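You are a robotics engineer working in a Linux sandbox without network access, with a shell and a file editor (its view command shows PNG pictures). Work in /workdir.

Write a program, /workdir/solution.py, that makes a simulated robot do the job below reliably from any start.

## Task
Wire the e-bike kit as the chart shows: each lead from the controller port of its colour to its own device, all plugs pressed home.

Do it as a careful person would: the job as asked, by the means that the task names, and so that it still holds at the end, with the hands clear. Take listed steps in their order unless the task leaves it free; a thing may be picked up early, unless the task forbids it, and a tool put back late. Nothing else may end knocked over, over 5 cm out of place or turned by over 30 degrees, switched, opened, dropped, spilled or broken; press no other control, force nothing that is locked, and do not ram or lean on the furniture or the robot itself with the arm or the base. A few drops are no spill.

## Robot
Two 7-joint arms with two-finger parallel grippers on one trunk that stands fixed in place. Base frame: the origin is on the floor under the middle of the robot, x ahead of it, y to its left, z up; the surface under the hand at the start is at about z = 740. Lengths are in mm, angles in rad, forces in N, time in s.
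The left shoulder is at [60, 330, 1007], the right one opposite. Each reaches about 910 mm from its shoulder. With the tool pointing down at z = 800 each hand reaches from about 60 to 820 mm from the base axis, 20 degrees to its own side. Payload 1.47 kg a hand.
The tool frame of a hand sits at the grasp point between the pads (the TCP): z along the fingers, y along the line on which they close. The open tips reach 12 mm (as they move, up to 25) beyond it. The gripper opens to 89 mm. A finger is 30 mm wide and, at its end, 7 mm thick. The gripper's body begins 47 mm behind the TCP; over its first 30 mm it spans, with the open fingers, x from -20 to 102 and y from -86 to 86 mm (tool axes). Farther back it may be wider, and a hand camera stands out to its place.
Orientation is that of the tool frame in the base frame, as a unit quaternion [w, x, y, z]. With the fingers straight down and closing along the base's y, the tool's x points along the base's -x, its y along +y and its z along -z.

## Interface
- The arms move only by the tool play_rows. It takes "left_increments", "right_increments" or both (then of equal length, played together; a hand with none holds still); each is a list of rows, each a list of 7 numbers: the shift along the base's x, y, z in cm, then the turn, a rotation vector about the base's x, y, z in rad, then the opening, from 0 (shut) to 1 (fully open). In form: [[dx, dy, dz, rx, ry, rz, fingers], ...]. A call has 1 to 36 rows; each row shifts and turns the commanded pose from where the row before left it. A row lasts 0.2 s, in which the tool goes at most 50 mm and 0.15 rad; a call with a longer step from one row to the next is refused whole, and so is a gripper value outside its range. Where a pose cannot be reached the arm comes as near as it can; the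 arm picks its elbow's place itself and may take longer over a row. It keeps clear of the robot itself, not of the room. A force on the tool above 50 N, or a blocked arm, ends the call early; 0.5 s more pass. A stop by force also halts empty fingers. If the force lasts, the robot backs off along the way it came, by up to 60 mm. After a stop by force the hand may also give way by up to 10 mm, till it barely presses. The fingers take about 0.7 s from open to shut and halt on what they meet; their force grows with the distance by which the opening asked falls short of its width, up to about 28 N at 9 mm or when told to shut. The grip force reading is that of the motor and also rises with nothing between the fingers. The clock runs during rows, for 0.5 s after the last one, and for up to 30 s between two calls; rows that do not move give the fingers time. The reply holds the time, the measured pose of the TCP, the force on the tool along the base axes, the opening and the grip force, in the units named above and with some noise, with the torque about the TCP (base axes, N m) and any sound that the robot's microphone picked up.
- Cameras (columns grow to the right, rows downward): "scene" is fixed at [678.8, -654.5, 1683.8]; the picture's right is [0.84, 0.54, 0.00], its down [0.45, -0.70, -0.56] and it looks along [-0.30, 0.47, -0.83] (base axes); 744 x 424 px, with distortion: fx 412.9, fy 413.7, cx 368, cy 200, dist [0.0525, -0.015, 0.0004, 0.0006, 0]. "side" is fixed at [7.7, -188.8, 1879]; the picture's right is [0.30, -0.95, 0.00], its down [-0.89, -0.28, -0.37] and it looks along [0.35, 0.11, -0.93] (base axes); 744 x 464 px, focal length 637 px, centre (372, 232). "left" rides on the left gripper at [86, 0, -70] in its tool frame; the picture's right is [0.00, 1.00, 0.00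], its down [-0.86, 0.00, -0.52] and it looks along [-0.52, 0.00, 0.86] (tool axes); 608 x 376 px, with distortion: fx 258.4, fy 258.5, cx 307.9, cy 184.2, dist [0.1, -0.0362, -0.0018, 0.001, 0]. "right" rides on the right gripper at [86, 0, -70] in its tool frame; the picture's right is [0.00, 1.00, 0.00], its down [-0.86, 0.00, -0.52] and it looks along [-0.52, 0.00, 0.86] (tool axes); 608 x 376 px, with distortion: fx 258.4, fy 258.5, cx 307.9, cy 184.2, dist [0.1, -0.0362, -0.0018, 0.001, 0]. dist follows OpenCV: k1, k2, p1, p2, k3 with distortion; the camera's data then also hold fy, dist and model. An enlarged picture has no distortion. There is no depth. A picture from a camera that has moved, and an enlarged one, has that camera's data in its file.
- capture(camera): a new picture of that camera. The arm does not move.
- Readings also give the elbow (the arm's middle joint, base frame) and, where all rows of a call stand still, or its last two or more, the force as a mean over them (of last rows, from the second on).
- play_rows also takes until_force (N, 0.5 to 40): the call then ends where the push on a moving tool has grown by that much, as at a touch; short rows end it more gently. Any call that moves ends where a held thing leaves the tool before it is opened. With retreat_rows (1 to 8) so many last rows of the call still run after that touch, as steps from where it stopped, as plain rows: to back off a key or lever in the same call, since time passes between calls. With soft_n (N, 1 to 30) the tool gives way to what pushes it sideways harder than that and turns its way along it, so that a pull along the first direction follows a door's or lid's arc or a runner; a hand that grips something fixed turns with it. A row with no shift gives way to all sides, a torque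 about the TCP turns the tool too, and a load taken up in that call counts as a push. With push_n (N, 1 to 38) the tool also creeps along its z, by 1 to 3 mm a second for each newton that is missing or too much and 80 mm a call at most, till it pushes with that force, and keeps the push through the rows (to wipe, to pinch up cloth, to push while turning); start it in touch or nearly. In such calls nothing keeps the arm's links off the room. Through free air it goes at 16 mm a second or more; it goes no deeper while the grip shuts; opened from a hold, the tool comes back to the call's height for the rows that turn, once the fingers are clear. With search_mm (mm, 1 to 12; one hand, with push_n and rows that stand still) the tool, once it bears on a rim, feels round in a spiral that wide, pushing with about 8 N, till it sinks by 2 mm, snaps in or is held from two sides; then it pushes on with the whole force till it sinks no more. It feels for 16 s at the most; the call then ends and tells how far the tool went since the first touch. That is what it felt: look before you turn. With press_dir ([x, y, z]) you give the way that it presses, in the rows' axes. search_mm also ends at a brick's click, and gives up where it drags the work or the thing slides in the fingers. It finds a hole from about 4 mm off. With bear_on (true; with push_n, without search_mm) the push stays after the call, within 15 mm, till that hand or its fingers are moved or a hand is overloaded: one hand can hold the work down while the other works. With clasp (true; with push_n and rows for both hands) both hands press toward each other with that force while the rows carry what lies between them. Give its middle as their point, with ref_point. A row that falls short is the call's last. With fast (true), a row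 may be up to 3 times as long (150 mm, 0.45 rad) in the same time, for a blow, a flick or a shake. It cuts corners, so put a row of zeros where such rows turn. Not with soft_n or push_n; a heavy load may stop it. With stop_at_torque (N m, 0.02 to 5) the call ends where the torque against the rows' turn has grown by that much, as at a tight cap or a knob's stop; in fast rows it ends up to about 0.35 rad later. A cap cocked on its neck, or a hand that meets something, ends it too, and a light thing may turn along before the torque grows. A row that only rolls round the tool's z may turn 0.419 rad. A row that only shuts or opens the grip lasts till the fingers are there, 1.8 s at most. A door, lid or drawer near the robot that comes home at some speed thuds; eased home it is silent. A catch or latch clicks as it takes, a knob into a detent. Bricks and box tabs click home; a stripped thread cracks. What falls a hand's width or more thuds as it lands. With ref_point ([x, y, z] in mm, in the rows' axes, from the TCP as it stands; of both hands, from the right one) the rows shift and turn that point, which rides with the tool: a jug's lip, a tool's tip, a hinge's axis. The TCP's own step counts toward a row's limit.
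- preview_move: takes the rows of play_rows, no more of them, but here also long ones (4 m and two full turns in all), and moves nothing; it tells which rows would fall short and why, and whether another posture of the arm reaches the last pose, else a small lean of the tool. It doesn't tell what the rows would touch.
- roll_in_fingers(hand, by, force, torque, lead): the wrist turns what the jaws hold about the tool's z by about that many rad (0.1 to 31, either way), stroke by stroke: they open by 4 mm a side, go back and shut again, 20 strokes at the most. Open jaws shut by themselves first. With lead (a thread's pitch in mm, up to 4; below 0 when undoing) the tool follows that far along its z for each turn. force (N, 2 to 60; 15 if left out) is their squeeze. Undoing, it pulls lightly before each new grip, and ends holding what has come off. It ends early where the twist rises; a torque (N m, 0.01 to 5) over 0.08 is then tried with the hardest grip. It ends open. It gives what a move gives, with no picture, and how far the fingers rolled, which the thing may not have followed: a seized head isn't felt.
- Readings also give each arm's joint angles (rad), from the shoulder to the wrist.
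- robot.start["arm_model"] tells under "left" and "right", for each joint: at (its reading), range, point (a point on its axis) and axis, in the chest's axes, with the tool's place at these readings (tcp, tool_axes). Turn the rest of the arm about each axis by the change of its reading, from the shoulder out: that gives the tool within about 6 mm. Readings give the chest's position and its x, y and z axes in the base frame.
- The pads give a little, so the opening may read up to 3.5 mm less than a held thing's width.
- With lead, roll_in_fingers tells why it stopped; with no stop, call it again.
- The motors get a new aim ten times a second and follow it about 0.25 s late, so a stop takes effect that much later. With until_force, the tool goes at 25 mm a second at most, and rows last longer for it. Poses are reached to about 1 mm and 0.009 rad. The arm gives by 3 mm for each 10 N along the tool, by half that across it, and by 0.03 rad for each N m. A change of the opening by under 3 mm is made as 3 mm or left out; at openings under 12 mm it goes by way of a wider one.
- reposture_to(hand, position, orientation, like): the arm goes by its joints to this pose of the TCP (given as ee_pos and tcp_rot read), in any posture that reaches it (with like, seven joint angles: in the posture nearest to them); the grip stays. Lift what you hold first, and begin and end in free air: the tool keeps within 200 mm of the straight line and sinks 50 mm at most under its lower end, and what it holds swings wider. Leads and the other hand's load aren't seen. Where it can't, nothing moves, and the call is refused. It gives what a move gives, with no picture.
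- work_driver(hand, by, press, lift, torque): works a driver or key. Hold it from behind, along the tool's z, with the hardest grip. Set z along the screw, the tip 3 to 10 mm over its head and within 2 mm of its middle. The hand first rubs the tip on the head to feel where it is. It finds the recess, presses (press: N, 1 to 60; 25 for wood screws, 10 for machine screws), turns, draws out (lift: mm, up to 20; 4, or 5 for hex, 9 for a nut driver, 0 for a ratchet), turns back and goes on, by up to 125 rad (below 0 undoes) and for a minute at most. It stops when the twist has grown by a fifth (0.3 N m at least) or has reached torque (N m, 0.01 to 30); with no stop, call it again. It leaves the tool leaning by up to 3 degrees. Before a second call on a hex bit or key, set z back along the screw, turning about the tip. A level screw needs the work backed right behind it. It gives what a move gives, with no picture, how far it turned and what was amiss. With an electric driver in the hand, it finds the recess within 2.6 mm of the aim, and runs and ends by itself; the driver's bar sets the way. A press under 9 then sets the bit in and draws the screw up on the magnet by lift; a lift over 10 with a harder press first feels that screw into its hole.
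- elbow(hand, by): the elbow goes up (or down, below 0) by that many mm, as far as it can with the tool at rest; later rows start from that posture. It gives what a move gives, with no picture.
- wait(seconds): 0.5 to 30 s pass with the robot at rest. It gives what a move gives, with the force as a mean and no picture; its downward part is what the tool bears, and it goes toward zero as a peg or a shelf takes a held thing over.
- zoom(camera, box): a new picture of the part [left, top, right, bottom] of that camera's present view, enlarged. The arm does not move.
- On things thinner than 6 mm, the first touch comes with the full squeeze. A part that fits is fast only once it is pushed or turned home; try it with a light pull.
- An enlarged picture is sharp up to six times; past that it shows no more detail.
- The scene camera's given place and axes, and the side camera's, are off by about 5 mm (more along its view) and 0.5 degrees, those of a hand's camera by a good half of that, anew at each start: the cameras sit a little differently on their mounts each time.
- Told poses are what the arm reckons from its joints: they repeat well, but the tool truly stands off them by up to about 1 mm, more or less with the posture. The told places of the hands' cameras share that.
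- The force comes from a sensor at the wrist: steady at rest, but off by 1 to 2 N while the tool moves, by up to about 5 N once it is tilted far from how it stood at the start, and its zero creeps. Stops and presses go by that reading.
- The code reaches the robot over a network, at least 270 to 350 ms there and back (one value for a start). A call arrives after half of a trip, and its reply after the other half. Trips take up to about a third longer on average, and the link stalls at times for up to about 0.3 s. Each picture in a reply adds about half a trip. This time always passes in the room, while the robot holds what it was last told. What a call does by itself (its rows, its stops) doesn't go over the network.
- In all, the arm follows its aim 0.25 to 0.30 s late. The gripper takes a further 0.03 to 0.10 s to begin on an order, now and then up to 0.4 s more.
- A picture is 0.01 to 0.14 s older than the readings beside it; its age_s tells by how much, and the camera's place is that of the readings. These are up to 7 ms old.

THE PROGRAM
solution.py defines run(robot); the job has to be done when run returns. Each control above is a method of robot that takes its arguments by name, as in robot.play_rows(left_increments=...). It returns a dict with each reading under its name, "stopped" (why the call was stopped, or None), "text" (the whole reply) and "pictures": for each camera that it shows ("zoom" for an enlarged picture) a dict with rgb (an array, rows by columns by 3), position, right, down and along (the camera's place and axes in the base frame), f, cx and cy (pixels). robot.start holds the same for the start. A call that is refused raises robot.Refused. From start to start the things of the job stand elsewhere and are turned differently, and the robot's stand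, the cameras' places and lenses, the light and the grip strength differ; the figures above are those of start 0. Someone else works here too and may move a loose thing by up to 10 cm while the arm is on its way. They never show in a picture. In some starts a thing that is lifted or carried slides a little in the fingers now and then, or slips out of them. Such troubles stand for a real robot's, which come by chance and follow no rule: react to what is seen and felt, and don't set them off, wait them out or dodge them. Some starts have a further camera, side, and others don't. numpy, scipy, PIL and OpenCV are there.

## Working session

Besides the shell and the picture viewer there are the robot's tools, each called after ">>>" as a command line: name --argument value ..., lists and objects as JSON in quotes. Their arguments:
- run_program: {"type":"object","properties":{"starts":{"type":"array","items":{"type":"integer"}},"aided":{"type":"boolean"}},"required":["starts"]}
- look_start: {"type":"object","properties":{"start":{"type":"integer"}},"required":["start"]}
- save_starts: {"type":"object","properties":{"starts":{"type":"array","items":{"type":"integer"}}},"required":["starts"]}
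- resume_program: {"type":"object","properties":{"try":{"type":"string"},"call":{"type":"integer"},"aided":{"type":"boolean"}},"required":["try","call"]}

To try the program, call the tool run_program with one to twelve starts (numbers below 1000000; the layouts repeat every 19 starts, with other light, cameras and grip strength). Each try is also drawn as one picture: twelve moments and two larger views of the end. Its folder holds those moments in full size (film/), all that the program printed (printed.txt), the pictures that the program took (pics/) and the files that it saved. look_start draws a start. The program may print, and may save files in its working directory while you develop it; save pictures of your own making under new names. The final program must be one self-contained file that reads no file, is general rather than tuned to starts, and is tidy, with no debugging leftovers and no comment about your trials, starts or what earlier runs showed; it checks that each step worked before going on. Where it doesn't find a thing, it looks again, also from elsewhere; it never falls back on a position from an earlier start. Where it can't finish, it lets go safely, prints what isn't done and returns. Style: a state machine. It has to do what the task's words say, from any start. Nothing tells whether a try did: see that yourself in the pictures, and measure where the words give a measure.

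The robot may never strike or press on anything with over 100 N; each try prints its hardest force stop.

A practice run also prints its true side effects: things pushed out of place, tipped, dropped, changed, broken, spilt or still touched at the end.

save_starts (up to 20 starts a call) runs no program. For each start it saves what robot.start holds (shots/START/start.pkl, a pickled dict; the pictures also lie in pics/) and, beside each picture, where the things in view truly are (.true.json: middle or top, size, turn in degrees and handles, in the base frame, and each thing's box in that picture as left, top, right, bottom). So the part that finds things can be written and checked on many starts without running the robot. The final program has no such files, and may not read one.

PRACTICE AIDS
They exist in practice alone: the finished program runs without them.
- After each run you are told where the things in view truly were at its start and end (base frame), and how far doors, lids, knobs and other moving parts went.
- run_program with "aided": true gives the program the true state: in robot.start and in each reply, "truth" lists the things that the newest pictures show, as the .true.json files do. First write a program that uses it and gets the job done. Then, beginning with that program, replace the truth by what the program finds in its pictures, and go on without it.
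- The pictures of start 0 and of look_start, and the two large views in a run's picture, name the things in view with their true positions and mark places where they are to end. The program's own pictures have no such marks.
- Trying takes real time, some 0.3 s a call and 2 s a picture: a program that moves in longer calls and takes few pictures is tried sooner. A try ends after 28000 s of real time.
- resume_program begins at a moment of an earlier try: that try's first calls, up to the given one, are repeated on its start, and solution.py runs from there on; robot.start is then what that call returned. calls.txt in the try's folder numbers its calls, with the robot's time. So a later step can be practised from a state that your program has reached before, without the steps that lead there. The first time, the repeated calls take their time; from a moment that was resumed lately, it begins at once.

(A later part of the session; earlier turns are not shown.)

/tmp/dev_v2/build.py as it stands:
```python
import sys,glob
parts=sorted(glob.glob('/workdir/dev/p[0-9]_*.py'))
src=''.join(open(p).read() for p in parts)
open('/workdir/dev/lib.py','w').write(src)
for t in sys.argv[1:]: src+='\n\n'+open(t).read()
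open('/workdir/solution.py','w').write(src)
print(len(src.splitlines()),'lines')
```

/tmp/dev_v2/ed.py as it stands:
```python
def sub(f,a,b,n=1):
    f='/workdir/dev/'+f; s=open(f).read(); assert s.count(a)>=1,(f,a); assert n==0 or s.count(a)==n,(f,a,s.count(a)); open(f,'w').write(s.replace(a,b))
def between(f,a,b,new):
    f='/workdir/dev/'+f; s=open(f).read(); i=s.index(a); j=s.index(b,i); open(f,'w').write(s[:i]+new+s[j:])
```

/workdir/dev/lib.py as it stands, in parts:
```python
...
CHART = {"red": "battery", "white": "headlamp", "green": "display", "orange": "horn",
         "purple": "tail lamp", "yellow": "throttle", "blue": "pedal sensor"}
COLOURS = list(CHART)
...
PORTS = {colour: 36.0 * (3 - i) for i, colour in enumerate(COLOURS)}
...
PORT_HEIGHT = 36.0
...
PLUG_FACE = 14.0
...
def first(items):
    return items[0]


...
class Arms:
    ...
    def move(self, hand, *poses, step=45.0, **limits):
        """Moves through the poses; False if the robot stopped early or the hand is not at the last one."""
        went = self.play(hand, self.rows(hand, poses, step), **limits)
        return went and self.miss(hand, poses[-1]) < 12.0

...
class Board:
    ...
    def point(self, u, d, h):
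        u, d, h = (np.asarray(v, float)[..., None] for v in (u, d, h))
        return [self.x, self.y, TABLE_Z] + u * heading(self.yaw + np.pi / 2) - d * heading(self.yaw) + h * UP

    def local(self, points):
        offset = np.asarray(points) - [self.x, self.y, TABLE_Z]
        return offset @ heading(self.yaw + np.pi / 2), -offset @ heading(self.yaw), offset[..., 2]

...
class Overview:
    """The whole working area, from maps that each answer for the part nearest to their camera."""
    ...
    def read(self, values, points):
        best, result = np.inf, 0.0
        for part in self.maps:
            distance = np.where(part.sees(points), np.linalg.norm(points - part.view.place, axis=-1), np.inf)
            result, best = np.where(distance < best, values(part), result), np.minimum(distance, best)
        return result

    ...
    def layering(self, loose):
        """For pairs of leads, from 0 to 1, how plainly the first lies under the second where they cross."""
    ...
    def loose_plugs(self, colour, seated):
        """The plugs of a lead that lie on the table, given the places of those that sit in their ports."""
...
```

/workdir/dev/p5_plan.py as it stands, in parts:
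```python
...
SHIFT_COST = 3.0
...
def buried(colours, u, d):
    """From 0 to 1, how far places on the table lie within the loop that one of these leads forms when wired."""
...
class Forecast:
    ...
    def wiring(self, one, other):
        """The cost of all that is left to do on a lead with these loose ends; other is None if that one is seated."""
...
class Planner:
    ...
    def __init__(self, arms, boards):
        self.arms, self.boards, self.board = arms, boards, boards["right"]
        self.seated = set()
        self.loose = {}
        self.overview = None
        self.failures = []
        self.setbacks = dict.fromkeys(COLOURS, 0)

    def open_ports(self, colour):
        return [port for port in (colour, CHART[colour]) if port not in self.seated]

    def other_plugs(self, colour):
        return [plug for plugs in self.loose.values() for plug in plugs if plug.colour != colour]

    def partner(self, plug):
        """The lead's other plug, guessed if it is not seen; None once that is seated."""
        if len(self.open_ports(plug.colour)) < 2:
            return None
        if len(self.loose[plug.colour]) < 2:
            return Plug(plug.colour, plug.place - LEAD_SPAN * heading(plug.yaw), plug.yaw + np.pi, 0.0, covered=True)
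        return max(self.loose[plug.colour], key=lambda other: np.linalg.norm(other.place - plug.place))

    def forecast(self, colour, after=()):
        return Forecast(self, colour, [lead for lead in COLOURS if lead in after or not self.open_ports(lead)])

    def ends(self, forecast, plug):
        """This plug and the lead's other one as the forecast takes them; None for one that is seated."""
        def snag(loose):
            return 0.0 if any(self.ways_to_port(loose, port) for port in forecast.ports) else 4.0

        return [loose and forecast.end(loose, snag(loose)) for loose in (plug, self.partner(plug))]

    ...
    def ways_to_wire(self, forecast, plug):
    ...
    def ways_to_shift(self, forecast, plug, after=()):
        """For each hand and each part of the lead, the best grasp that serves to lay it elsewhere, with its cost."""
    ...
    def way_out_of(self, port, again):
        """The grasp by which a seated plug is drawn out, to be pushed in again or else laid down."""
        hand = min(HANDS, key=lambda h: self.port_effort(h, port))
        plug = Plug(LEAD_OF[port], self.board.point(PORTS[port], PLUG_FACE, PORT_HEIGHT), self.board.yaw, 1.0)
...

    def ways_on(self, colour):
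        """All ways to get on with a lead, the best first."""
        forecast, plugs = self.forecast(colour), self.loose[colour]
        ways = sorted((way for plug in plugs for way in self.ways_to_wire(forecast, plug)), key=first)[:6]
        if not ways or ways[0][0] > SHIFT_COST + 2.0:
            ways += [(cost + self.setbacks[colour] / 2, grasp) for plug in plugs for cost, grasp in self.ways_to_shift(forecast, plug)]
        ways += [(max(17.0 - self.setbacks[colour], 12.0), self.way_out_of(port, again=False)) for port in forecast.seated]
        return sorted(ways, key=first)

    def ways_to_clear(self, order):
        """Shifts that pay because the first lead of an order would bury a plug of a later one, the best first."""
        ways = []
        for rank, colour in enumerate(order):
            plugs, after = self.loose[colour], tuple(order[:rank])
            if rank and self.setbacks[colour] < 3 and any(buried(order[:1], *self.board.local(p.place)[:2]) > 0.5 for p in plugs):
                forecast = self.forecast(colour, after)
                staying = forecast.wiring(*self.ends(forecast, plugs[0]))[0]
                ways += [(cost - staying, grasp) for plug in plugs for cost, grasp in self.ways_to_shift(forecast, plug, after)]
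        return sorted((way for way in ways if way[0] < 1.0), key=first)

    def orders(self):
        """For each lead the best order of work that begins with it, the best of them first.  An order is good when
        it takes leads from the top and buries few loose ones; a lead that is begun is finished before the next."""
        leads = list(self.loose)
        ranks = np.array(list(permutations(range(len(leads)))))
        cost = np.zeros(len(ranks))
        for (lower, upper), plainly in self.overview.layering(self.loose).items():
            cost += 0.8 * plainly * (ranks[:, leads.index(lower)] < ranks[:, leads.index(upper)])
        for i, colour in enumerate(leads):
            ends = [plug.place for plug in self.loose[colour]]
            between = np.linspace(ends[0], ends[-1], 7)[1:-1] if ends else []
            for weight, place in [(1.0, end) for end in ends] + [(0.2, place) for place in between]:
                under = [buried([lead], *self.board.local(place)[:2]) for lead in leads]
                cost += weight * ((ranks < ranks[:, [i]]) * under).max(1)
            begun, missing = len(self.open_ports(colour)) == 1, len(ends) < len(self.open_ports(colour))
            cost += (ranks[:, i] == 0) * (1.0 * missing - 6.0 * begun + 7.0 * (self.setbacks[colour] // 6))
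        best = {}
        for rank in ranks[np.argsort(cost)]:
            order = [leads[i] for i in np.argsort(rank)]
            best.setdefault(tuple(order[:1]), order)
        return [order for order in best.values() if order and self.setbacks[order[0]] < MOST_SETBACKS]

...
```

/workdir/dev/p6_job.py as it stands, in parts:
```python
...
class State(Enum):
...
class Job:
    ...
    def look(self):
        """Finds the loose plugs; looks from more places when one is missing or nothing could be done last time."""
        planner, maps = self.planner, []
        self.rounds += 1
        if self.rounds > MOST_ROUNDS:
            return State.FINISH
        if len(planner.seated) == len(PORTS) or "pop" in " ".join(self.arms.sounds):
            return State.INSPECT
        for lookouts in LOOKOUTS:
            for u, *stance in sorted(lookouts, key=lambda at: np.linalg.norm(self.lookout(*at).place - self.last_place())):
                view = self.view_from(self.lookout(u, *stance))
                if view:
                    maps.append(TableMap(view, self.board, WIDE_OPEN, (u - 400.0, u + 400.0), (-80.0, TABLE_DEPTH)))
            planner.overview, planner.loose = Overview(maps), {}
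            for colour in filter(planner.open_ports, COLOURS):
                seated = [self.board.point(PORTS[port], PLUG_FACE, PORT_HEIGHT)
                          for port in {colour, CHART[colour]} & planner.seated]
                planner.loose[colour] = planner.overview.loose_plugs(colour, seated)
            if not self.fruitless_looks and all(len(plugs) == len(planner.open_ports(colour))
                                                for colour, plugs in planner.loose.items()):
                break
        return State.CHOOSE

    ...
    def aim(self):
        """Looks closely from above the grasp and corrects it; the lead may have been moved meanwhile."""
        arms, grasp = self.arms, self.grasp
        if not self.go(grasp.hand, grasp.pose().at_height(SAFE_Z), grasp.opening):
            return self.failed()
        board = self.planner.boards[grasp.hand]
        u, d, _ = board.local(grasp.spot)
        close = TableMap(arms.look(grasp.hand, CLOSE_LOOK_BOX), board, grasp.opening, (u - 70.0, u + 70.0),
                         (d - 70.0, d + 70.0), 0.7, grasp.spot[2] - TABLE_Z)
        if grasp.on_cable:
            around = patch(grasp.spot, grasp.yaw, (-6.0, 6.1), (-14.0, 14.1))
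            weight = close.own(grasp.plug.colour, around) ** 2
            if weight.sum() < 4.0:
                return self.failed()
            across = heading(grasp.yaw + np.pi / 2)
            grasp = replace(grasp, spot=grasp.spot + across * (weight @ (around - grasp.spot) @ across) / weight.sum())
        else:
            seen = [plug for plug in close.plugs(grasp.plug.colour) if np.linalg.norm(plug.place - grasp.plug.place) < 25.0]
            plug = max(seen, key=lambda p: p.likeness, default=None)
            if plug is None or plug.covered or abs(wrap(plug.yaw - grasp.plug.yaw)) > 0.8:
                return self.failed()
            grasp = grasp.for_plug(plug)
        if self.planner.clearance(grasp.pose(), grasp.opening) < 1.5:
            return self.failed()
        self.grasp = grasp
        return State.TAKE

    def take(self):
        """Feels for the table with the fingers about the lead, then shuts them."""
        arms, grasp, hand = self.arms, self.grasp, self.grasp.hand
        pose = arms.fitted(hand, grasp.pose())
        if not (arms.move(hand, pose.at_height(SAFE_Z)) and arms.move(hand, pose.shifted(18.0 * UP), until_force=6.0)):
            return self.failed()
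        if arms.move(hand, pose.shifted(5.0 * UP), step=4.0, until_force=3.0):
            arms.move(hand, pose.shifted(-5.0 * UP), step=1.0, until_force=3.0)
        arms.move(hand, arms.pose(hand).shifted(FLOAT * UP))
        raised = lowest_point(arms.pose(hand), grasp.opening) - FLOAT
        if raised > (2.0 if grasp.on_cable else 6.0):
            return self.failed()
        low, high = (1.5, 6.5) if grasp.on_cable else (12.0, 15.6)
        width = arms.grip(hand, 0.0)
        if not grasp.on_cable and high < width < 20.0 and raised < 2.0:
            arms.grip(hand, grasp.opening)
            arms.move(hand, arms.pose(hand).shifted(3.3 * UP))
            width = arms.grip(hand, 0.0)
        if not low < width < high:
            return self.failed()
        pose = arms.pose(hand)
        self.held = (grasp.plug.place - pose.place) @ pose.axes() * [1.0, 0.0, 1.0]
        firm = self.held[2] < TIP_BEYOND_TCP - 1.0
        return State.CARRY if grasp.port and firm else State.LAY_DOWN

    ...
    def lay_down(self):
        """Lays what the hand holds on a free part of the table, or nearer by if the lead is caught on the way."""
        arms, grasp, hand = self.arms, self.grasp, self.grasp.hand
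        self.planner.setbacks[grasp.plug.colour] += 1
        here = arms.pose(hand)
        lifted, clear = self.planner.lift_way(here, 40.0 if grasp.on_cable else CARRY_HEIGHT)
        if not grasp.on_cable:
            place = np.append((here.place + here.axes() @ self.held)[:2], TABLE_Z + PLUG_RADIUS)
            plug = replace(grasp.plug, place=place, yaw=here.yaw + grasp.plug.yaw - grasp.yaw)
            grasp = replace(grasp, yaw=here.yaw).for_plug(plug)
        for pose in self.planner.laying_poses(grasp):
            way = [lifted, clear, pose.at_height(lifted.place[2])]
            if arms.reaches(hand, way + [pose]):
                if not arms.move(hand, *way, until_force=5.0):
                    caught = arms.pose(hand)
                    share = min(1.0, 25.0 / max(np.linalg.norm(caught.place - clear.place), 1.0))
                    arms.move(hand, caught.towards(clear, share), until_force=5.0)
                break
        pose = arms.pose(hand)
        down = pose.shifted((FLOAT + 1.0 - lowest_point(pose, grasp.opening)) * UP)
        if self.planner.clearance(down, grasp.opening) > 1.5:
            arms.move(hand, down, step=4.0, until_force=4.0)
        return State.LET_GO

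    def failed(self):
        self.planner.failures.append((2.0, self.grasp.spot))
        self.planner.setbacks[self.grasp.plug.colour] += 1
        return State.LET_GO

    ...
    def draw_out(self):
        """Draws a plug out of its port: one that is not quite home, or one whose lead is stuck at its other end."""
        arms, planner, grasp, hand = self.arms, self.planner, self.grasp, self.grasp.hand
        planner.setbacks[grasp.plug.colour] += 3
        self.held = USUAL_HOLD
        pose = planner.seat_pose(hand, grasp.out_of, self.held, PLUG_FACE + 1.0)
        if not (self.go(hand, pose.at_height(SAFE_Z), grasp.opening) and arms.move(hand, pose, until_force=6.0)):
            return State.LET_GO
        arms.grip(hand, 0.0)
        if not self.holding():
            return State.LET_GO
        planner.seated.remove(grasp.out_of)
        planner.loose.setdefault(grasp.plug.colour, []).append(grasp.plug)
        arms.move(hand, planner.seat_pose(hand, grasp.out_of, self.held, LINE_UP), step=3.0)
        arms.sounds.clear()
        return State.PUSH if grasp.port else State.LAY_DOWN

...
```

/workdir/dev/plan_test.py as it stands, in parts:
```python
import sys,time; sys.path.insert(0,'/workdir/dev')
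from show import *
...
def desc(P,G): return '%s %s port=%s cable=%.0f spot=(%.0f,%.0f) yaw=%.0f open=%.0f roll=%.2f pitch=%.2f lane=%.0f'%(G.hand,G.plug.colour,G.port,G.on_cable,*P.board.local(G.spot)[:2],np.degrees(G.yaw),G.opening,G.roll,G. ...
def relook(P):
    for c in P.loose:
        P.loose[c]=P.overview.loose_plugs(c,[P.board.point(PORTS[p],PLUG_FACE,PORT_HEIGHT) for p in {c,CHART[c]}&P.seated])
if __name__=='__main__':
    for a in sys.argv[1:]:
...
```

View /tmp/m.png

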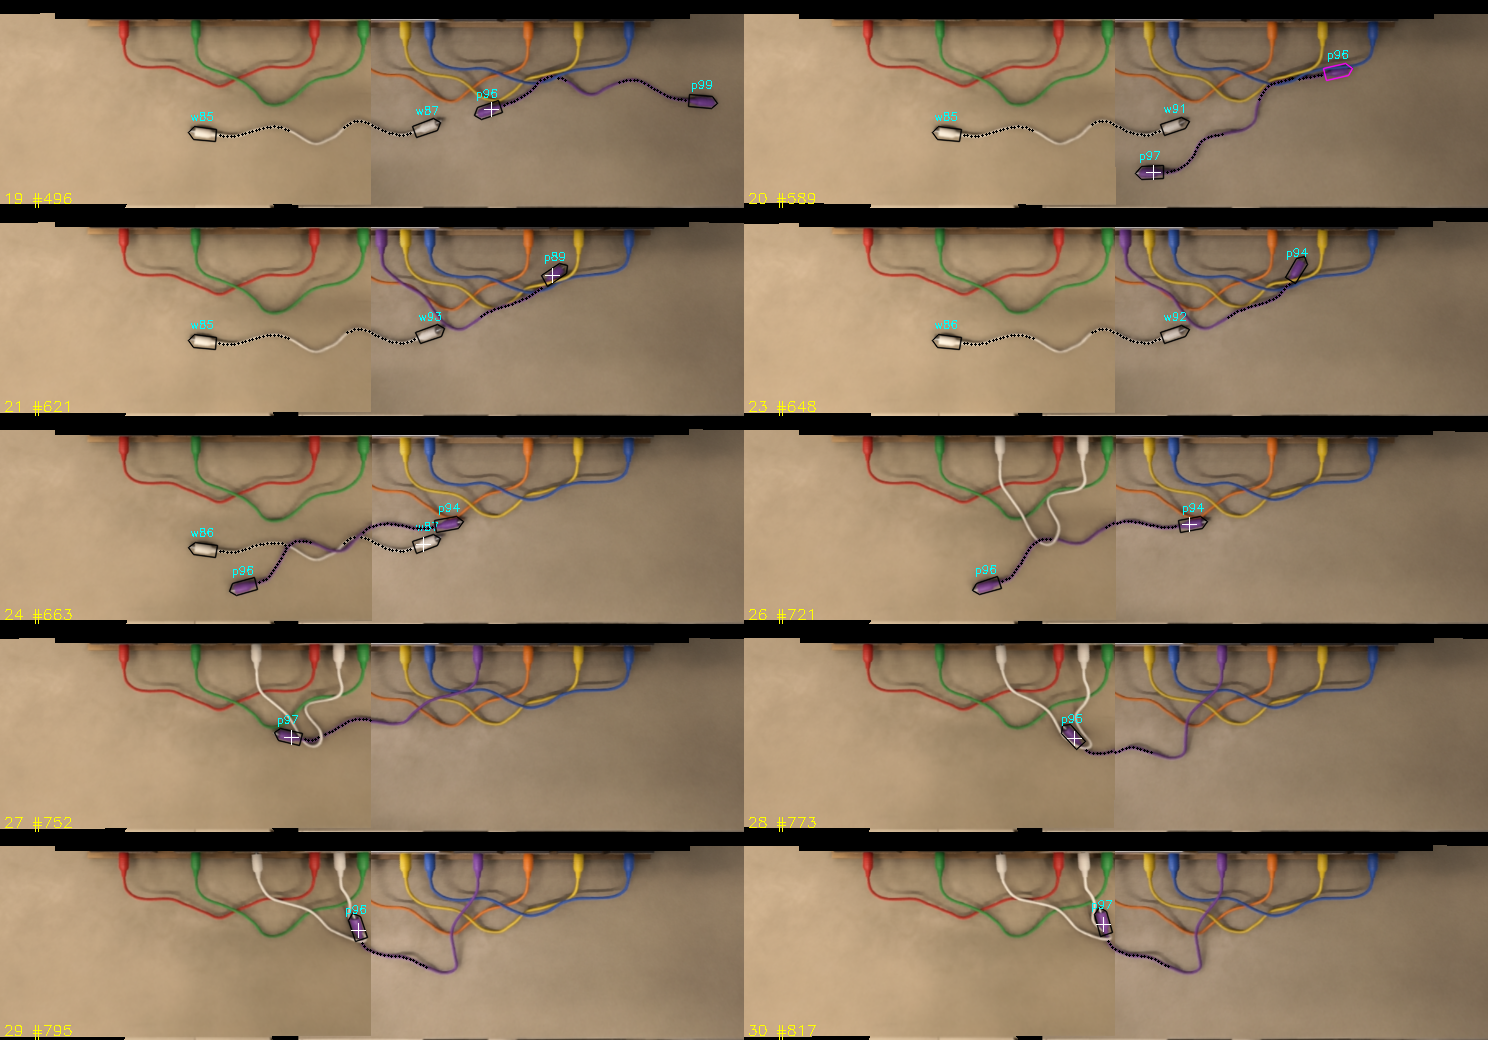

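```bash
cd /workdir; sed -n 834,850p runs/019_start7/trace.txt | cut -c1-170; sed -n 1017,1047p runs/019_start7/trace.txt | cut -c1-170; sed -n 686,790p runs/019_start7/trace.txt | cut -c1-130 | awk 'NR<48'
```

```text
   GRASP right purple port=tail lamp cable=0 spot=(-291,73,7.0) yaw=-56 open=20 roll=0.15 pitch=0.00 lane=85 like=0.90
== AIM #623
     #624 t1337 r n10 uf=None -> (-293,76,150.1) F[0.1, -1.3, 0.1] w19.5 j7 1.11  
     #625 zoom right
   GRASP right purple port=tail lamp cable=0 spot=(-289,73,7.0) yaw=-57 open=20 roll=0.15 pitch=0.00 lane=85 like=0.87
== TAKE #625
     #626 t1339 r n1 uf=None -> (-292,76,150.3) F[0.3, -1.4, -0.3] w19.5 j7 1.14  
     #627 t1344 r n3 uf=6.0 -> (-290,76,46.4) F[0.5, -1.5, 0.4] w19.5 j7 0.89  
     #628 t1346 r n4 uf=3.0 -> (-292,75,34.4) F[1.7, -2.2, 1.9] w19.2 j7 0.84  
     #629 t1348 r n11 uf=3.0 -> (-291,75,32.7) F[1.1, -1.8, 1.7] w19.5 j7 0.81  STOP stopped in row 6 (right hand): the force on the tool changed by as muc
     #630 t1349 r n1 uf=None -> (-292,75,33.3) F[1.3, -2.1, 1.3] w19.5 j7 0.82  
     #631 t1350 r n1 uf=None -> (-291,75,37.4) F[-0.2, -1.4, 0.9] w10.0 j7 0.83  STOP stopped in row 1 (right hand): the force on the tool passed its limit 
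   TROUBLE take -> LET_GO 
== LET_GO #631
     #632 t1352 r n1 uf=None -> (-291,73,37.3) F[0.9, -1.2, 1.3] w21.5 j7 0.83  
     #633 t1354 r n3 uf=None -> (-291,74,149.5) F[0.6, -1.3, -0.3] w21.5 j7 1.13  
== LOOK #633
   GRASP left purple port=purple cable=0 spot=(130,146,7.0) yaw=77 open=21 roll=0.00 pitch=0.00 lane=85 like=0.97
== AIM #753
     #754 t1623 l n12 uf=None -> (131,146,149.4) F[0.0, 0.4, 2.1] w20.5 j7 0.91  
     #755 zoom left
   GRASP left purple port=purple cable=0 spot=(131,147,7.0) yaw=77 open=21 roll=0.00 pitch=0.00 lane=85 like=0.99
== TAKE #755
     #756 t1625 l n1 uf=None -> (131,146,150.6) F[0.3, 0.4, 1.9] w20.5 j7 0.92  
     #757 t1630 l n3 uf=6.0 -> (131,148,43.6) F[0.2, 0.3, 1.9] w20.5 j7 0.92  
     #758 t1632 l n4 uf=3.0 -> (131,146,32.0) F[0.2, 0.3, 2.1] w20.5 j7 0.92  
     #759 t1634 l n11 uf=3.0 -> (132,147,29.1) F[0.1, 0.5, 3.1] w20.5 j7 0.92  STOP stopped in row 6 (left hand): the force on the tool changed by as much
     #760 t1635 l n1 uf=None -> (131,147,29.4) F[0.1, 0.5, 2.7] w20.5 j7 0.92  
     #761 t1636 l n1 uf=None -> (132,147,29.5) F[0.6, 0.7, 2.4] w14.5 j7 0.92  
   held [ 5.6 -0.  22.5]
== CARRY #761
     #762 t1644 l n17 uf=6.0 -> (48,117,82.4) F[1.8, 3.8, 1.1] w14.5 j7 0.41  STOP stopped in row 10 (left hand): the force on the tool changed by as muc
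   TROUBLE carry -> LAY_DOWN 
== LAY_DOWN #762
     #764 t1648 l n10 uf=5.0 -> (51,156,87.3) F[3.3, 3.7, 1.1] w14.5 j7 1.00  STOP stopped in row 8 (left hand): the force on the tool changed by as much
     #765 t1650 l n3 uf=5.0 -> (48,132,87.8) F[-0.1, 1.1, 1.4] w14.5 j7 0.67  
     #766 t1654 l n16 uf=4.0 -> (48,132,30.4) F[0.2, 1.0, 3.7] w14.5 j7 0.63  STOP stopped in row 16 (left hand): the force on the tool changed by as muc
== LET_GO #766
     #767 t1656 l n1 uf=None -> (48,133,30.5) F[-0.2, 1.0, 2.4] w22.0 j7 0.63  
     #768 t1657 l n3 uf=None -> (47,133,150.4) F[0.2, 0.2, 2.3] w22.0 j7 0.70  
== LOOK #768
     #769 t1660 l n8 uf=None -> (282,98,311.3) F[0.3, 0.4, 1.8] w88.8 j7 -0.46  
     #770 capture left
     #771 t1663 l n7 uf=None -> (519,205,260.2) F[0.0, 0.3, 2.0] w88.8 j7 -0.96  
     #772 t1666 r n8 uf=None -> (-279,98,311.9) F[-0.5, -1.4, -0.2] w88.8 j7 0.38  
     #773 capture right
   loose p(72,144)/43/0.96
== CHOOSE #773
   GRASP right purple port=purple cable=0 spot=(-192,141,7.0) yaw=109 open=21 roll=0.00 pitch=0.00 lane=140 like=0.97
== AIM #498
     #499 t1122 r n16 uf=None -> (-193,141,149.5) F[0.5, -1.5, -0.1] w21.2 j7 -1.37  
     #500 zoom right
   GRASP right purple port=purple cable=0 spot=(-194,140,7.0) yaw=110 open=21 roll=0.00 pitch=0.00 lane=140 like=0.99
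== TAKE #500
     #501 t1124 r n1 uf=None -> (-194,141,149.5) F[0.5, -1.3, -0.3] w21.2 j7 -1.37  
     #502 t1130 r n3 uf=6.0 -> (-193,139,44.8) F[0.5, -1.3, 0.0] w21.2 j7 -1.52  
     #503 t1131 r n4 uf=3.0 -> (-195,140,30.7) F[0.6, -1.4, -0.2] w21.2 j7 -1.54  
     #504 t1133 r n10 uf=3.0 -> (-194,140,29.3) F[0.3, -1.2, 1.0] w21.2 j7 -1.54  STOP stopped in row 5 (right hand): the force on
     #505 t1135 r n1 uf=None -> (-194,141,29.2) F[0.8, -1.6, 0.1] w21.2 j7 -1.54  
     #506 t1136 r n1 uf=None -> (-194,140,29.3) F[0.9, -0.9, 0.0] w14.5 j7 -1.54  
   held [ 5.9  0.  22.3]
== CARRY #506
     #507 t1151 r n22 uf=6.0 -> (-36,37,57.9) F[0.4, -1.5, -0.4] w14.5 j7 0.48  
== PUSH #507
     #508 t1152 r n1 uf=8.0 -> (-36,37,57.8) F[0.4, -1.1, -0.5] w14.5 j7 0.49  
     #509 t1153 r n1 uf=None -> (-35,34,58.2) F[0.4, -1.4, -0.4] w14.5 j7 0.48  
     #510 t1154 r n1 uf=None -> (-35,32,57.8) F[0.6, -1.4, -0.5] w14.5 j7 0.48  
     #511 t1156 r n1 uf=None -> (-36,31,58.6) F[-2.3, -2.8, 0.8] w14.5 j7 0.48  
     #512 t1157 r n1 uf=None -> (-36,30,58.5) F[-4.0, -1.9, 1.3] w14.5 j7 0.48  
     #513 t1158 r n1 uf=None -> (-35,29,58.8) F[-5.6, -1.8, 0.8] w14.5 j7 0.47  
     #514 t1159 r n1 uf=None -> (-35,28,58.8) F[-8.7, -3.1, 0.8] w14.5 j7 0.47  
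     #515 t1160 r n1 uf=None -> (-35,28,59.0) F[-10.5, -1.7, -0.2] w14.5 j7 0.47  
     #516 t1161 r n1 uf=None -> (-35,27,59.2) F[-13.8, -3.1, 1.1] w14.5 j7 0.47  
     #517 t1163 r n1 uf=None -> (-36,27,59.3) F[-14.8, -1.9, 0.1] w14.5 j7 0.46  
     #518 t1164 r n1 uf=None -> (-35,27,59.4) F[-18.1, -3.1, 0.2] w14.5 j7 0.46  
     #519 t1165 r n1 uf=None -> (-36,26,59.3) F[-20.5, -2.3, 0.7] w14.5 j7 0.46  
     #520 t1166 r n1 uf=None -> (-35,26,59.4) F[-24.1, -3.5, 0.8] w14.5 j7 0.46  
     #521 t1167 r n1 uf=None -> (-36,26,59.5) F[-24.4, -1.9, -0.6] w14.5 j7 0.45  
     #522 t1168 r n1 uf=None -> (-36,26,59.6) F[-27.6, -2.5, 0.8] w14.5 j7 0.45  
     #523 t1170 r n1 uf=None -> (-35,26,58.3) F[0.1, -1.8, -3.8] w14.5 j7 0.48  
     #524 t1171 r n3 uf=None -> (-35,37,60.4) F[0.6, -1.3, -0.8] w14.5 j7 0.49  
     #525 t1172 r n1 uf=8.0 -> (-35,37,60.9) F[0.4, -1.7, -0.3] w14.5 j7 0.49  
     #526 t1174 r n1 uf=None -> (-36,34,60.9) F[0.4, -1.4, -0.6] w14.5 j7 0.49  
     #527 t1175 r n1 uf=None -> (-35,31,60.9) F[0.2, -1.6, -0.7] w14.5 j7 0.49  
     #528 t1176 r n1 uf=None -> (-36,31,60.1) F[-1.8, -1.5, -0.8] w14.5 j7 0.48  
     #529 t1177 r n1 uf=None -> (-35,29,60.1) F[-4.6, -1.8, -0.6] w14.5 j7 0.48  
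     #530 t1178 r n1 uf=None -> (-35,29,60.1) F[-6.0, -2.4, 0.1] w14.5 j7 0.48  
     #531 t1179 r n1 uf=None -> (-35,28,60.4) F[-9.5, -2.7, 0.4] w14.5 j7 0.48  
     #532 t1180 r n1 uf=None -> (-35,28,60.5) F[-13.5, -3.3, 2.0] w14.5 j7 0.48  
     #533 t1182 r n1 uf=None -> (-36,29,60.1) F[-1.2, -1.1, -2.0] w14.5 j7 0.48  
     #534 t1183 r n2 uf=None -> (-36,37,61.7) F[0.4, -1.5, -0.4] w14.5 j7 0.49  
     #535 t1184 r n2 uf=8.0 -> (-35,37,55.6) F[0.3, -1.6, -0.6] w14.5 j7 0.49  
     #536 t1185 r n1 uf=None -> (-35,33,55.7) F[0.4, -1.4, -0.6] w14.5 j7 0.48  
     #537 t1186 r n1 uf=None -> (-35,31,55.4) F[0.1, -1.5, -0.4] w14.5 j7 0.48  
     #538 t1188 r n1 uf=None -> (-34,31,54.9) F[-3.6, -1.9, 0.5] w14.5 j7 0.48  
```

```bash
cd /workdir; cat > dev/takes.py <<'E'
import re,glob,sys,numpy as np
rows=[]
for f in sorted(sum((glob.glob('runs/%s_*/trace.txt'%r) for r in sys.argv[1:]),[])):
    L=open(f).read().split('\n')
    for i,l in enumerate(L):
        if 'GRASP' in l: g=l
        if l.startswith('== TAKE'):
            k=i+1; P=[]
            while L[k].startswith('     #'):
                m=re.search(r'\((\S+),(\S+),(\S+)\) F\[.*\] w(\S+)',L[k]); P.append((float(m[3]),float(m[4]))); k+=1
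            roll,pitch,cab,op=[float(re.search(n+r'=(\S+)',g)[1]) for n in('roll','pitch','cable','open')]
            nxt=[x for x in L[k:k+60] if x.startswith(('   PUSHED','   TROUBLE','== LOOK'))][:1]
            rows.append((f[5:-10],cab,roll,pitch,op,P[-1][0],P[-1][1],'held' in L[k],nxt[0].strip()[:24] if nxt else ''))
pl=[r for r in rows if not r[1]]
z=np.array([r[5] for r in pl if not r[2] and not r[3]])
print(len(pl),np.histogram(z,np.arange(24,36,1.)))
for r in rows:
    if not r[7] or r[5]>29.8 or r[1]: print(r)
E
python3 dev/takes.py 019 018 | head -70
```

```text
363 (array([  1,  67, 166,   5,  17,  24,   6,   4,   3,   0,   0]), array([24., 25., 26., 27., 28., 29., 30., 31., 32., 33., 34., 35.]))
('018_start10', 160.0, 0.0, 0.0, 20.0, 26.5, 2.7, True, '== LOOK #144')
('018_start11', 184.0, 0.0, 0.0, 20.0, 26.7, 2.7, True, '== LOOK #153')
('018_start11', 0.0, 0.0, 0.0, 21.0, 31.7, 13.5, True, 'TROUBLE carry -> LET_GO')
('018_start11', 0.0, 0.0, 0.0, 21.0, 31.4, 13.5, True, 'PUSHED LET_GO calls 15 g')
('018_start11', 142.0, 0.0, 0.0, 20.0, 25.5, 2.7, True, '== LOOK #223')
('018_start11', 148.0, 0.0, 0.0, 20.0, 28.5, 3.2, True, '== LOOK #582')
('018_start12', 40.0, 0.0, 0.0, 20.0, 26.0, 3.2, True, '== LOOK #192')
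('018_start12', 0.0, 0.0, 0.0, 21.0, 40.5, 20.9, False, 'TROUBLE take -> LET_GO')
('018_start12', 0.0, 0.0, 0.0, 21.0, 39.3, 20.9, False, 'TROUBLE take -> LET_GO')
('018_start12', 70.0, 0.0, 0.0, 20.0, 29.5, 20.3, False, 'TROUBLE take -> LET_GO')
('018_start12', 0.0, 0.0, 0.0, 21.0, 40.6, 20.3, False, 'TROUBLE take -> LET_GO')
('018_start12', 64.0, 0.0, 0.0, 20.0, 29.0, 20.0, False, 'TROUBLE take -> LET_GO')
('018_start12', 0.0, 0.0, 0.0, 21.0, 40.6, 20.9, False, 'TROUBLE take -> LET_GO')
('018_start12', 0.0, 0.0, 0.0, 21.0, 31.8, 14.4, True, 'PUSHED LET_GO calls 13 g')
('018_start12', 40.0, 0.0, 0.0, 20.0, 26.4, 3.2, True, '== LOOK #512')
('018_start14', 160.0, 0.0, 0.0, 20.0, 26.6, 2.8, True, '== LOOK #98')
('018_start14', 0.0, 0.0, 0.0, 21.0, 41.7, 20.7, False, 'TROUBLE take -> LET_GO')
('018_start14', 52.0, 0.0, 0.0, 20.0, 26.4, 3.1, True, '== LOOK #195')
('018_start14', 190.0, 0.0, 0.0, 20.0, 26.6, 3.1, True, '== LOOK #214')
('018_start15', 190.0, 0.0, 0.0, 20.0, 26.2, 3.1, True, '== LOOK #272')
('018_start16', 160.0, 0.0, 0.0, 20.0, 26.5, 2.8, True, '== LOOK #33')
('018_start16', 100.0, 0.0, 0.0, 20.0, 26.4, 2.3, True, '== LOOK #93')
('018_start16', 202.0, 0.0, 0.0, 20.0, 26.5, 3.2, True, '== LOOK #245')
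('018_start16', 214.0, 0.0, 0.0, 20.0, 26.3, 2.8, True, '== LOOK #377')
('018_start16', 0.0, 0.0, 0.0, 21.0, 31.9, 14.0, True, 'PUSHED LET_GO calls 13 g')
('018_start16', 46.0, 0.0, 0.0, 20.0, 26.2, 3.2, True, '== LOOK #458')
('018_start3', 40.0, 0.0, 0.0, 20.0, 29.7, 19.7, False, 'TROUBLE take -> LET_GO')
('018_start3', 118.0, 0.0, 0.0, 20.0, 31.6, 19.7, False, 'TROUBLE take -> LET_GO')
('018_start3', 40.0, 0.0, 0.0, 20.0, 32.8, 20.4, False, 'TROUBLE take -> LET_GO')
('018_start3', 118.0, 0.0, 0.0, 20.0, 35.3, 20.4, False, 'TROUBLE take -> LET_GO')
('018_start3', 40.0, 0.0, 0.0, 20.0, 28.1, 3.1, True, '== LOOK #272')
('018_start4', 196.0, 0.0, 0.0, 20.0, 26.1, 3.6, True, '== LOOK #76')
('018_start4', 160.0, 0.0, 0.3, 20.0, 28.7, 2.4, True, '== LOOK #201')
('018_start4', 130.0, 0.0, 0.0, 20.0, 25.9, 3.6, True, '== LOOK #353')
('018_start4', 0.0, 0.0, 0.0, 21.0, 38.7, 20.9, False, 'TROUBLE take -> LET_GO')
('018_start4', 196.0, 0.0, 0.0, 20.0, 26.3, 2.9, True, '== LOOK #450')
('018_start5', 166.0, 0.0, 0.3, 20.0, 29.7, 3.2, True, '== LOOK #50')
('018_start5', 94.0, 0.0, 0.0, 20.0, 26.4, 2.9, True, '== LOOK #96')
('018_start5', 58.0, 0.0, 0.0, 20.0, 26.4, 3.2, True, '== LOOK #199')
('018_start5', 202.0, 0.0, 0.0, 20.0, 26.0, 3.2, True, '== LOOK #217')
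('018_start6', 0.0, 0.0, 0.0, 21.0, 37.4, 21.8, False, 'TROUBLE take -> LET_GO')
('018_start6', 0.0, 0.0, 0.0, 21.0, 32.2, 13.9, True, 'PUSHED LET_GO calls 14 g')
('018_start7', 0.0, -0.15, -0.08, 20.0, 35.9, 12.5, True, 'TROUBLE carry -> LET_GO')
('018_start7', 40.0, 0.0, 0.0, 20.0, 26.2, 2.8, True, '== LOOK #396')
('018_start7', 166.0, 0.0, 0.0, 20.0, 26.4, 3.2, True, '== LOOK #447')
('018_start7', 0.0, 0.15, 0.0, 20.0, 31.2, 14.0, True, '== LOOK #467')
('018_start7', 52.0, 0.0, 0.0, 20.0, 26.3, 3.2, True, '== LOOK #487')
('018_start8', 0.0, 0.0, 0.0, 26.0, 30.2, 13.9, True, 'PUSHED LET_GO calls 14 g')
('018_start8', 130.0, 0.0, 0.0, 20.0, 34.4, 19.7, False, 'TROUBLE take -> LET_GO')
('018_start8', 112.0, 0.0, -0.3, 20.0, 40.7, 20.4, False, 'TROUBLE take -> LET_GO')
('018_start8', 184.0, 0.0, -0.3, 20.0, 32.1, 19.7, False, 'TROUBLE take -> LET_GO')
('018_start8', 172.0, 0.0, 0.0, 20.0, 25.9, 2.9, True, '== LOOK #617')
('019_start16', 64.0, 0.0, 0.0, 20.0, 26.2, 3.2, True, '== LOOK #60')
('019_start16', 58.0, 0.0, 0.0, 20.0, 26.3, 3.2, True, '== LOOK #80')
('019_start18', 0.0, 0.0, 0.0, 26.0, 30.0, 14.3, True, 'PUSHED LET_GO calls 15 g')
('019_start4', 184.0, 0.0, 0.0, 20.0, 26.0, 2.9, True, '== LOOK #335')
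('019_start4', 0.0, 0.0, 0.0, 21.0, 29.9, 14.4, True, 'PUSHED LET_GO calls 13 g')
('019_start6', 0.0, 0.0, 0.0, 21.0, 30.1, 13.9, True, 'PUSHED LET_GO calls 13 g')
('019_start7', 0.0, 0.0, 0.0, 21.0, 32.6, 21.2, False, 'TROUBLE take -> LET_GO')
('019_start7', 0.0, 0.0, 0.0, 21.0, 32.4, 21.5, False, 'TROUBLE take -> LET_GO')
('019_start7', 0.0, 0.0, 0.0, 21.0, 29.9, 14.5, True, 'PUSHED LET_GO calls 13 g')
('019_start7', 0.0, 0.15, 0.0, 20.0, 37.4, 10.0, False, 'TROUBLE take -> LET_GO')
('019_start7', 0.0, 0.0, 0.0, 21.0, 30.9, 14.5, True, 'TROUBLE carry -> LAY_DOW')
('019_start7', 0.0, 0.0, 0.0, 21.0, 30.3, 14.0, True, 'TROUBLE carry -> LAY_DOW')
('019_start7', 0.0, 0.0, 0.0, 21.0, 30.0, 14.5, True, 'TROUBLE carry -> LAY_DOW')
```

```bash
cd /workdir/dev; rm -rf /tmp/dev_v3; cp -r /workdir/dev /tmp/dev_v3; cat > /tmp/e.py <<'E'
import sys; sys.path.insert(0,'/workdir/dev')
from ed import *
sub('p5_plan.py','''        self.overview = None
        self.failures = []
        self.setbacks = dict.fromkeys(COLOURS, 0)

    def open_ports(self, colour):
        return [port for port in (colour, CHART[colour]) if port not in self.seated]
''','''        self.overview = None
        self.layering = {}
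        self.failures = []
        self.caught = {}  # for a lead that was held back when carried, where its plug was let go
        self.setbacks = dict.fromkeys(COLOURS, 0)

    def open_ports(self, colour):
        return [port for port in (colour, CHART[colour]) if port not in self.seated]

    def take_stock(self, overview):
        """Finds the loose plugs and which lead lies on which; tells whether every plug is accounted for."""
        self.overview, self.loose = overview, {}
        for colour in filter(self.open_ports, COLOURS):
            seated = [self.board.point(PORTS[port], PLUG_FACE, PORT_HEIGHT)
                      for port in {colour, CHART[colour]} & self.seated]
            self.loose[colour] = overview.loose_plugs(colour, seated)
            for plug in self.loose[colour] if colour in self.caught else []:
                plug.covered |= np.linalg.norm((plug.place - self.caught[colour])[:2]) < 70.0
        self.layering = overview.layering(self.loose)
        return all(len(plugs) == len(self.open_ports(colour)) for colour, plugs in self.loose.items())

    def overlaid(self, colour):
        """From 0 to 1, how plainly another loose lead lies on this one."""
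        return max((plainly for (lower, _), plainly in self.layering.items() if lower == colour), default=0.0)
''')
between('p5_plan.py','''    def ways_on(self, colour):''','''    def orders(self):''','''    def ways_on(self, colour):
        """All ways to get on with a lead, the best first."""
        forecast, plugs, setbacks = self.forecast(colour), self.loose[colour], self.setbacks[colour]
        ways = sorted((way for plug in plugs for way in self.ways_to_wire(forecast, plug)), key=first)[:6]
        if not ways or ways[0][0] > SHIFT_COST + 2.0:
            ways += [(cost + setbacks / 2 + 3.0 * self.overlaid(colour), grasp)
                     for plug in plugs for cost, grasp in self.ways_to_shift(forecast, plug)]
        will_clear = self.overlaid(colour) > 0.5 or any(np.linalg.norm(plug.place - other.place) < 35.0
                                                        for plug in plugs for other in self.other_plugs(colour))
        ways += [(max(17.0 - setbacks, 12.0) + 10.0 * will_clear, self.way_out_of(port, again=False))
                 for port in forecast.seated]
        return sorted(ways, key=first)

    def ways_to_clear(self, order):
        """Shifts that pay because the first lead of an order would bury a plug of a later one, the best first."""
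        ways = []
        for rank, colour in enumerate(order):
            plugs, after = self.loose[colour], tuple(order[:rank])
            threatened = any(buried(order[:1], *self.board.local(plug.place)[:2]) > 0.5 for plug in plugs)
            if rank and threatened and self.setbacks[colour] < 3 and self.overlaid(colour) < 0.5:
                forecast = self.forecast(colour, after)
                staying = forecast.wiring(*self.ends(forecast, plugs[0]))[0]
                ways += [(cost - staying, grasp)
                         for plug in plugs for cost, grasp in self.ways_to_shift(forecast, plug, after)]
        return sorted((way for way in ways if way[0] < 0.0), key=first)

''')
sub('p5_plan.py','''in self.overview.layering(self.loose).items():
            cost += 0.8 * plainly''','''in self.layering.items():
            cost += 4.0 * plainly''')
sub('p5_plan.py','7.0 * (self.setbacks[colour] // 6)','3.0 * (self.setbacks[colour] // 6)')
between('p6_job.py','''            planner.overview, planner.loose = Overview(maps), {}''','''        return State.CHOOSE''','''            if planner.take_stock(Overview(maps)) and not self.fruitless_looks:
                break
''')
sub('p6_job.py','''        if raised > (2.0 if grasp.on_cable else 6.0):
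''','''        if raised > (2.0 if grasp.on_cable else 6.0 - 24.0 * abs(grasp.roll)):
''')
sub('p6_job.py','''        pose = arms.pose(hand)
        self.held = (grasp.plug.place''','''        self.planner.caught.pop(grasp.plug.colour, None)
        pose = arms.pose(hand)
        self.held = (grasp.plug.place''')
sub('p6_job.py','''            return self.failed()
        return State.PUSH if arrived else State.LAY_DOWN
''','''            return self.failed()
        if not arrived:
            self.planner.caught[grasp.plug.colour] = grasp.spot
        return State.PUSH if arrived else State.LAY_DOWN
''')
sub('p6_job.py','''            arms.move(hand, down, step=4.0, until_force=4.0)
''','''            arms.move(hand, down, step=4.0, until_force=4.0)
        if grasp.plug.colour in self.planner.caught:
            self.planner.caught[grasp.plug.colour] = down.place
''')
sub('p6_job.py','''        planner.seated.remove(grasp.out_of)
''','''        planner.seated.remove(grasp.out_of)
        planner.caught.pop(grasp.plug.colour, None)
''')
sub('plan_test.py','''def relook(P):
    for c in P.loose:
        P.loose[c]=P.overview.loose_plugs(c,[P.board.point(PORTS[p],PLUG_FACE,PORT_HEIGHT) for p in {c,CHART[c]}&P.seated])
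''','''def relook(P): P.take_stock(P.overview)
''')
E
python3 /tmp/e.py; cd ..; python3 dev/build.py dev/t_trace.py; python3 dev/plan_test.py 019_start7:0 019_start7:3 019_start7:8 019_start7:24 019_start4:0 019_start6:0 019_start8:0 019_start12:0 019_start13:0 019_start16:0 019_start18:0 018_start3:0 018_start5:0 018_start10:0 018_start11:0 018_start14:0 018_start15:0 017_start2:0 017_start9:0 017_start17:0 013_start0:0 013_start1:0
```

```text
1521 lines
019_start7:0 wrgopyb left white port=white spot=(68,99) yaw=-92 open=26 lane=100  1.5 0.2s
019_start7:3 wrgopby left green port=display spot=(-67,51) yaw=90 open=21 roll=-0.08 lane=220  4.4 1.0s
019_start7:8 wrgobpy left red port=red spot=(267,154) yaw=-78 open=21 lane=220  2.2 1.1s
019_start7:24 pw right purple port=tail lamp spot=(-118,140) yaw=-79 open=21 lane=140  1.3 0.1s
019_start4:0 ywgborp right orange port=None spot=(-127,75) yaw=82 open=26 lane=85 [(22, 214, 102)] 1.3 0.7s
019_start6:0 wgboyrp left white port=white spot=(60,44) yaw=-86 open=20 roll=0.15 lane=140  1.8 0.1s
019_start8:0 wrgbypo left yellow port=None spot=(112,140) yaw=-89 open=26 lane=85 [(111, 240, -74)] 3.1 5.0s
019_start12:0 wgbopyr left white port=white spot=(113,64) yaw=-86 open=21 roll=0.08 lane=140  1.0 0.2s
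019_start13:0 wgobpyr left yellow port=None spot=(53,48) yaw=-86 open=20 roll=0.15 lane=85 [(52, 193, -80)] 5.3 1.9s
019_start16:0 wopgybr left white port=None spot=(500,-10) yaw=84 open=26 lane=85 [(649, 214, 112)] 8.5 0.7s
019_start18:0 wgoyrbp left red port=None spot=(123,209) yaw=-85 open=26 lane=85 [(152, 240, -88)] 0.3 0.8s
018_start3:0 wgoyrbp left yellow port=None spot=(82,75) yaw=-74 open=26 lane=85 [(22, 190, -93)] 0.8 0.9s
018_start5:0 wgoybpr right white port=white spot=(34,127) yaw=-108 open=21 lane=220  3.2 0.2s
018_start10:0 wgboypr left yellow port=None spot=(188,124) yaw=-111 open=26 lane=85 [(37, 140, -75)] 5.9 0.9s
018_start11:0 rwgoybp left red port=red spot=(166,189) yaw=-102 open=26 lane=180  0.8 0.2s
018_start14:0 wgoybpr left white port=white spot=(57,128) yaw=-104 open=26 lane=220  0.7 0.2s
018_start15:0 wgobpyr left yellow port=None spot=(78,78) yaw=-101 open=26 lane=85 [(168, 239, -99)] 2.3 1.1s
017_start2:0 wrgobpy left red port=None spot=(187,119) yaw=-81 open=26 lane=85 [(156, 239, -99)] 2.0 1.7s
017_start9:0 wgoyrbp left red port=None spot=(487,126) yaw=81 open=26 lane=85 [(576, 164, 87)] 0.5 1.9s
017_start17:0 wgobypr left red port=None spot=(514,131) yaw=75 open=26 lane=85 [(603, 164, 88)] 0.8 2.2s
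013_start0:0 wgobyrp left yellow port=None spot=(140,167) yaw=-98 open=26 lane=85 [(50, 164, -94)] 0.7 0.9s
013_start1:0 wgobypr left white port=white spot=(120,84) yaw=-89 open=21 lane=140  1.2 0.2s
```

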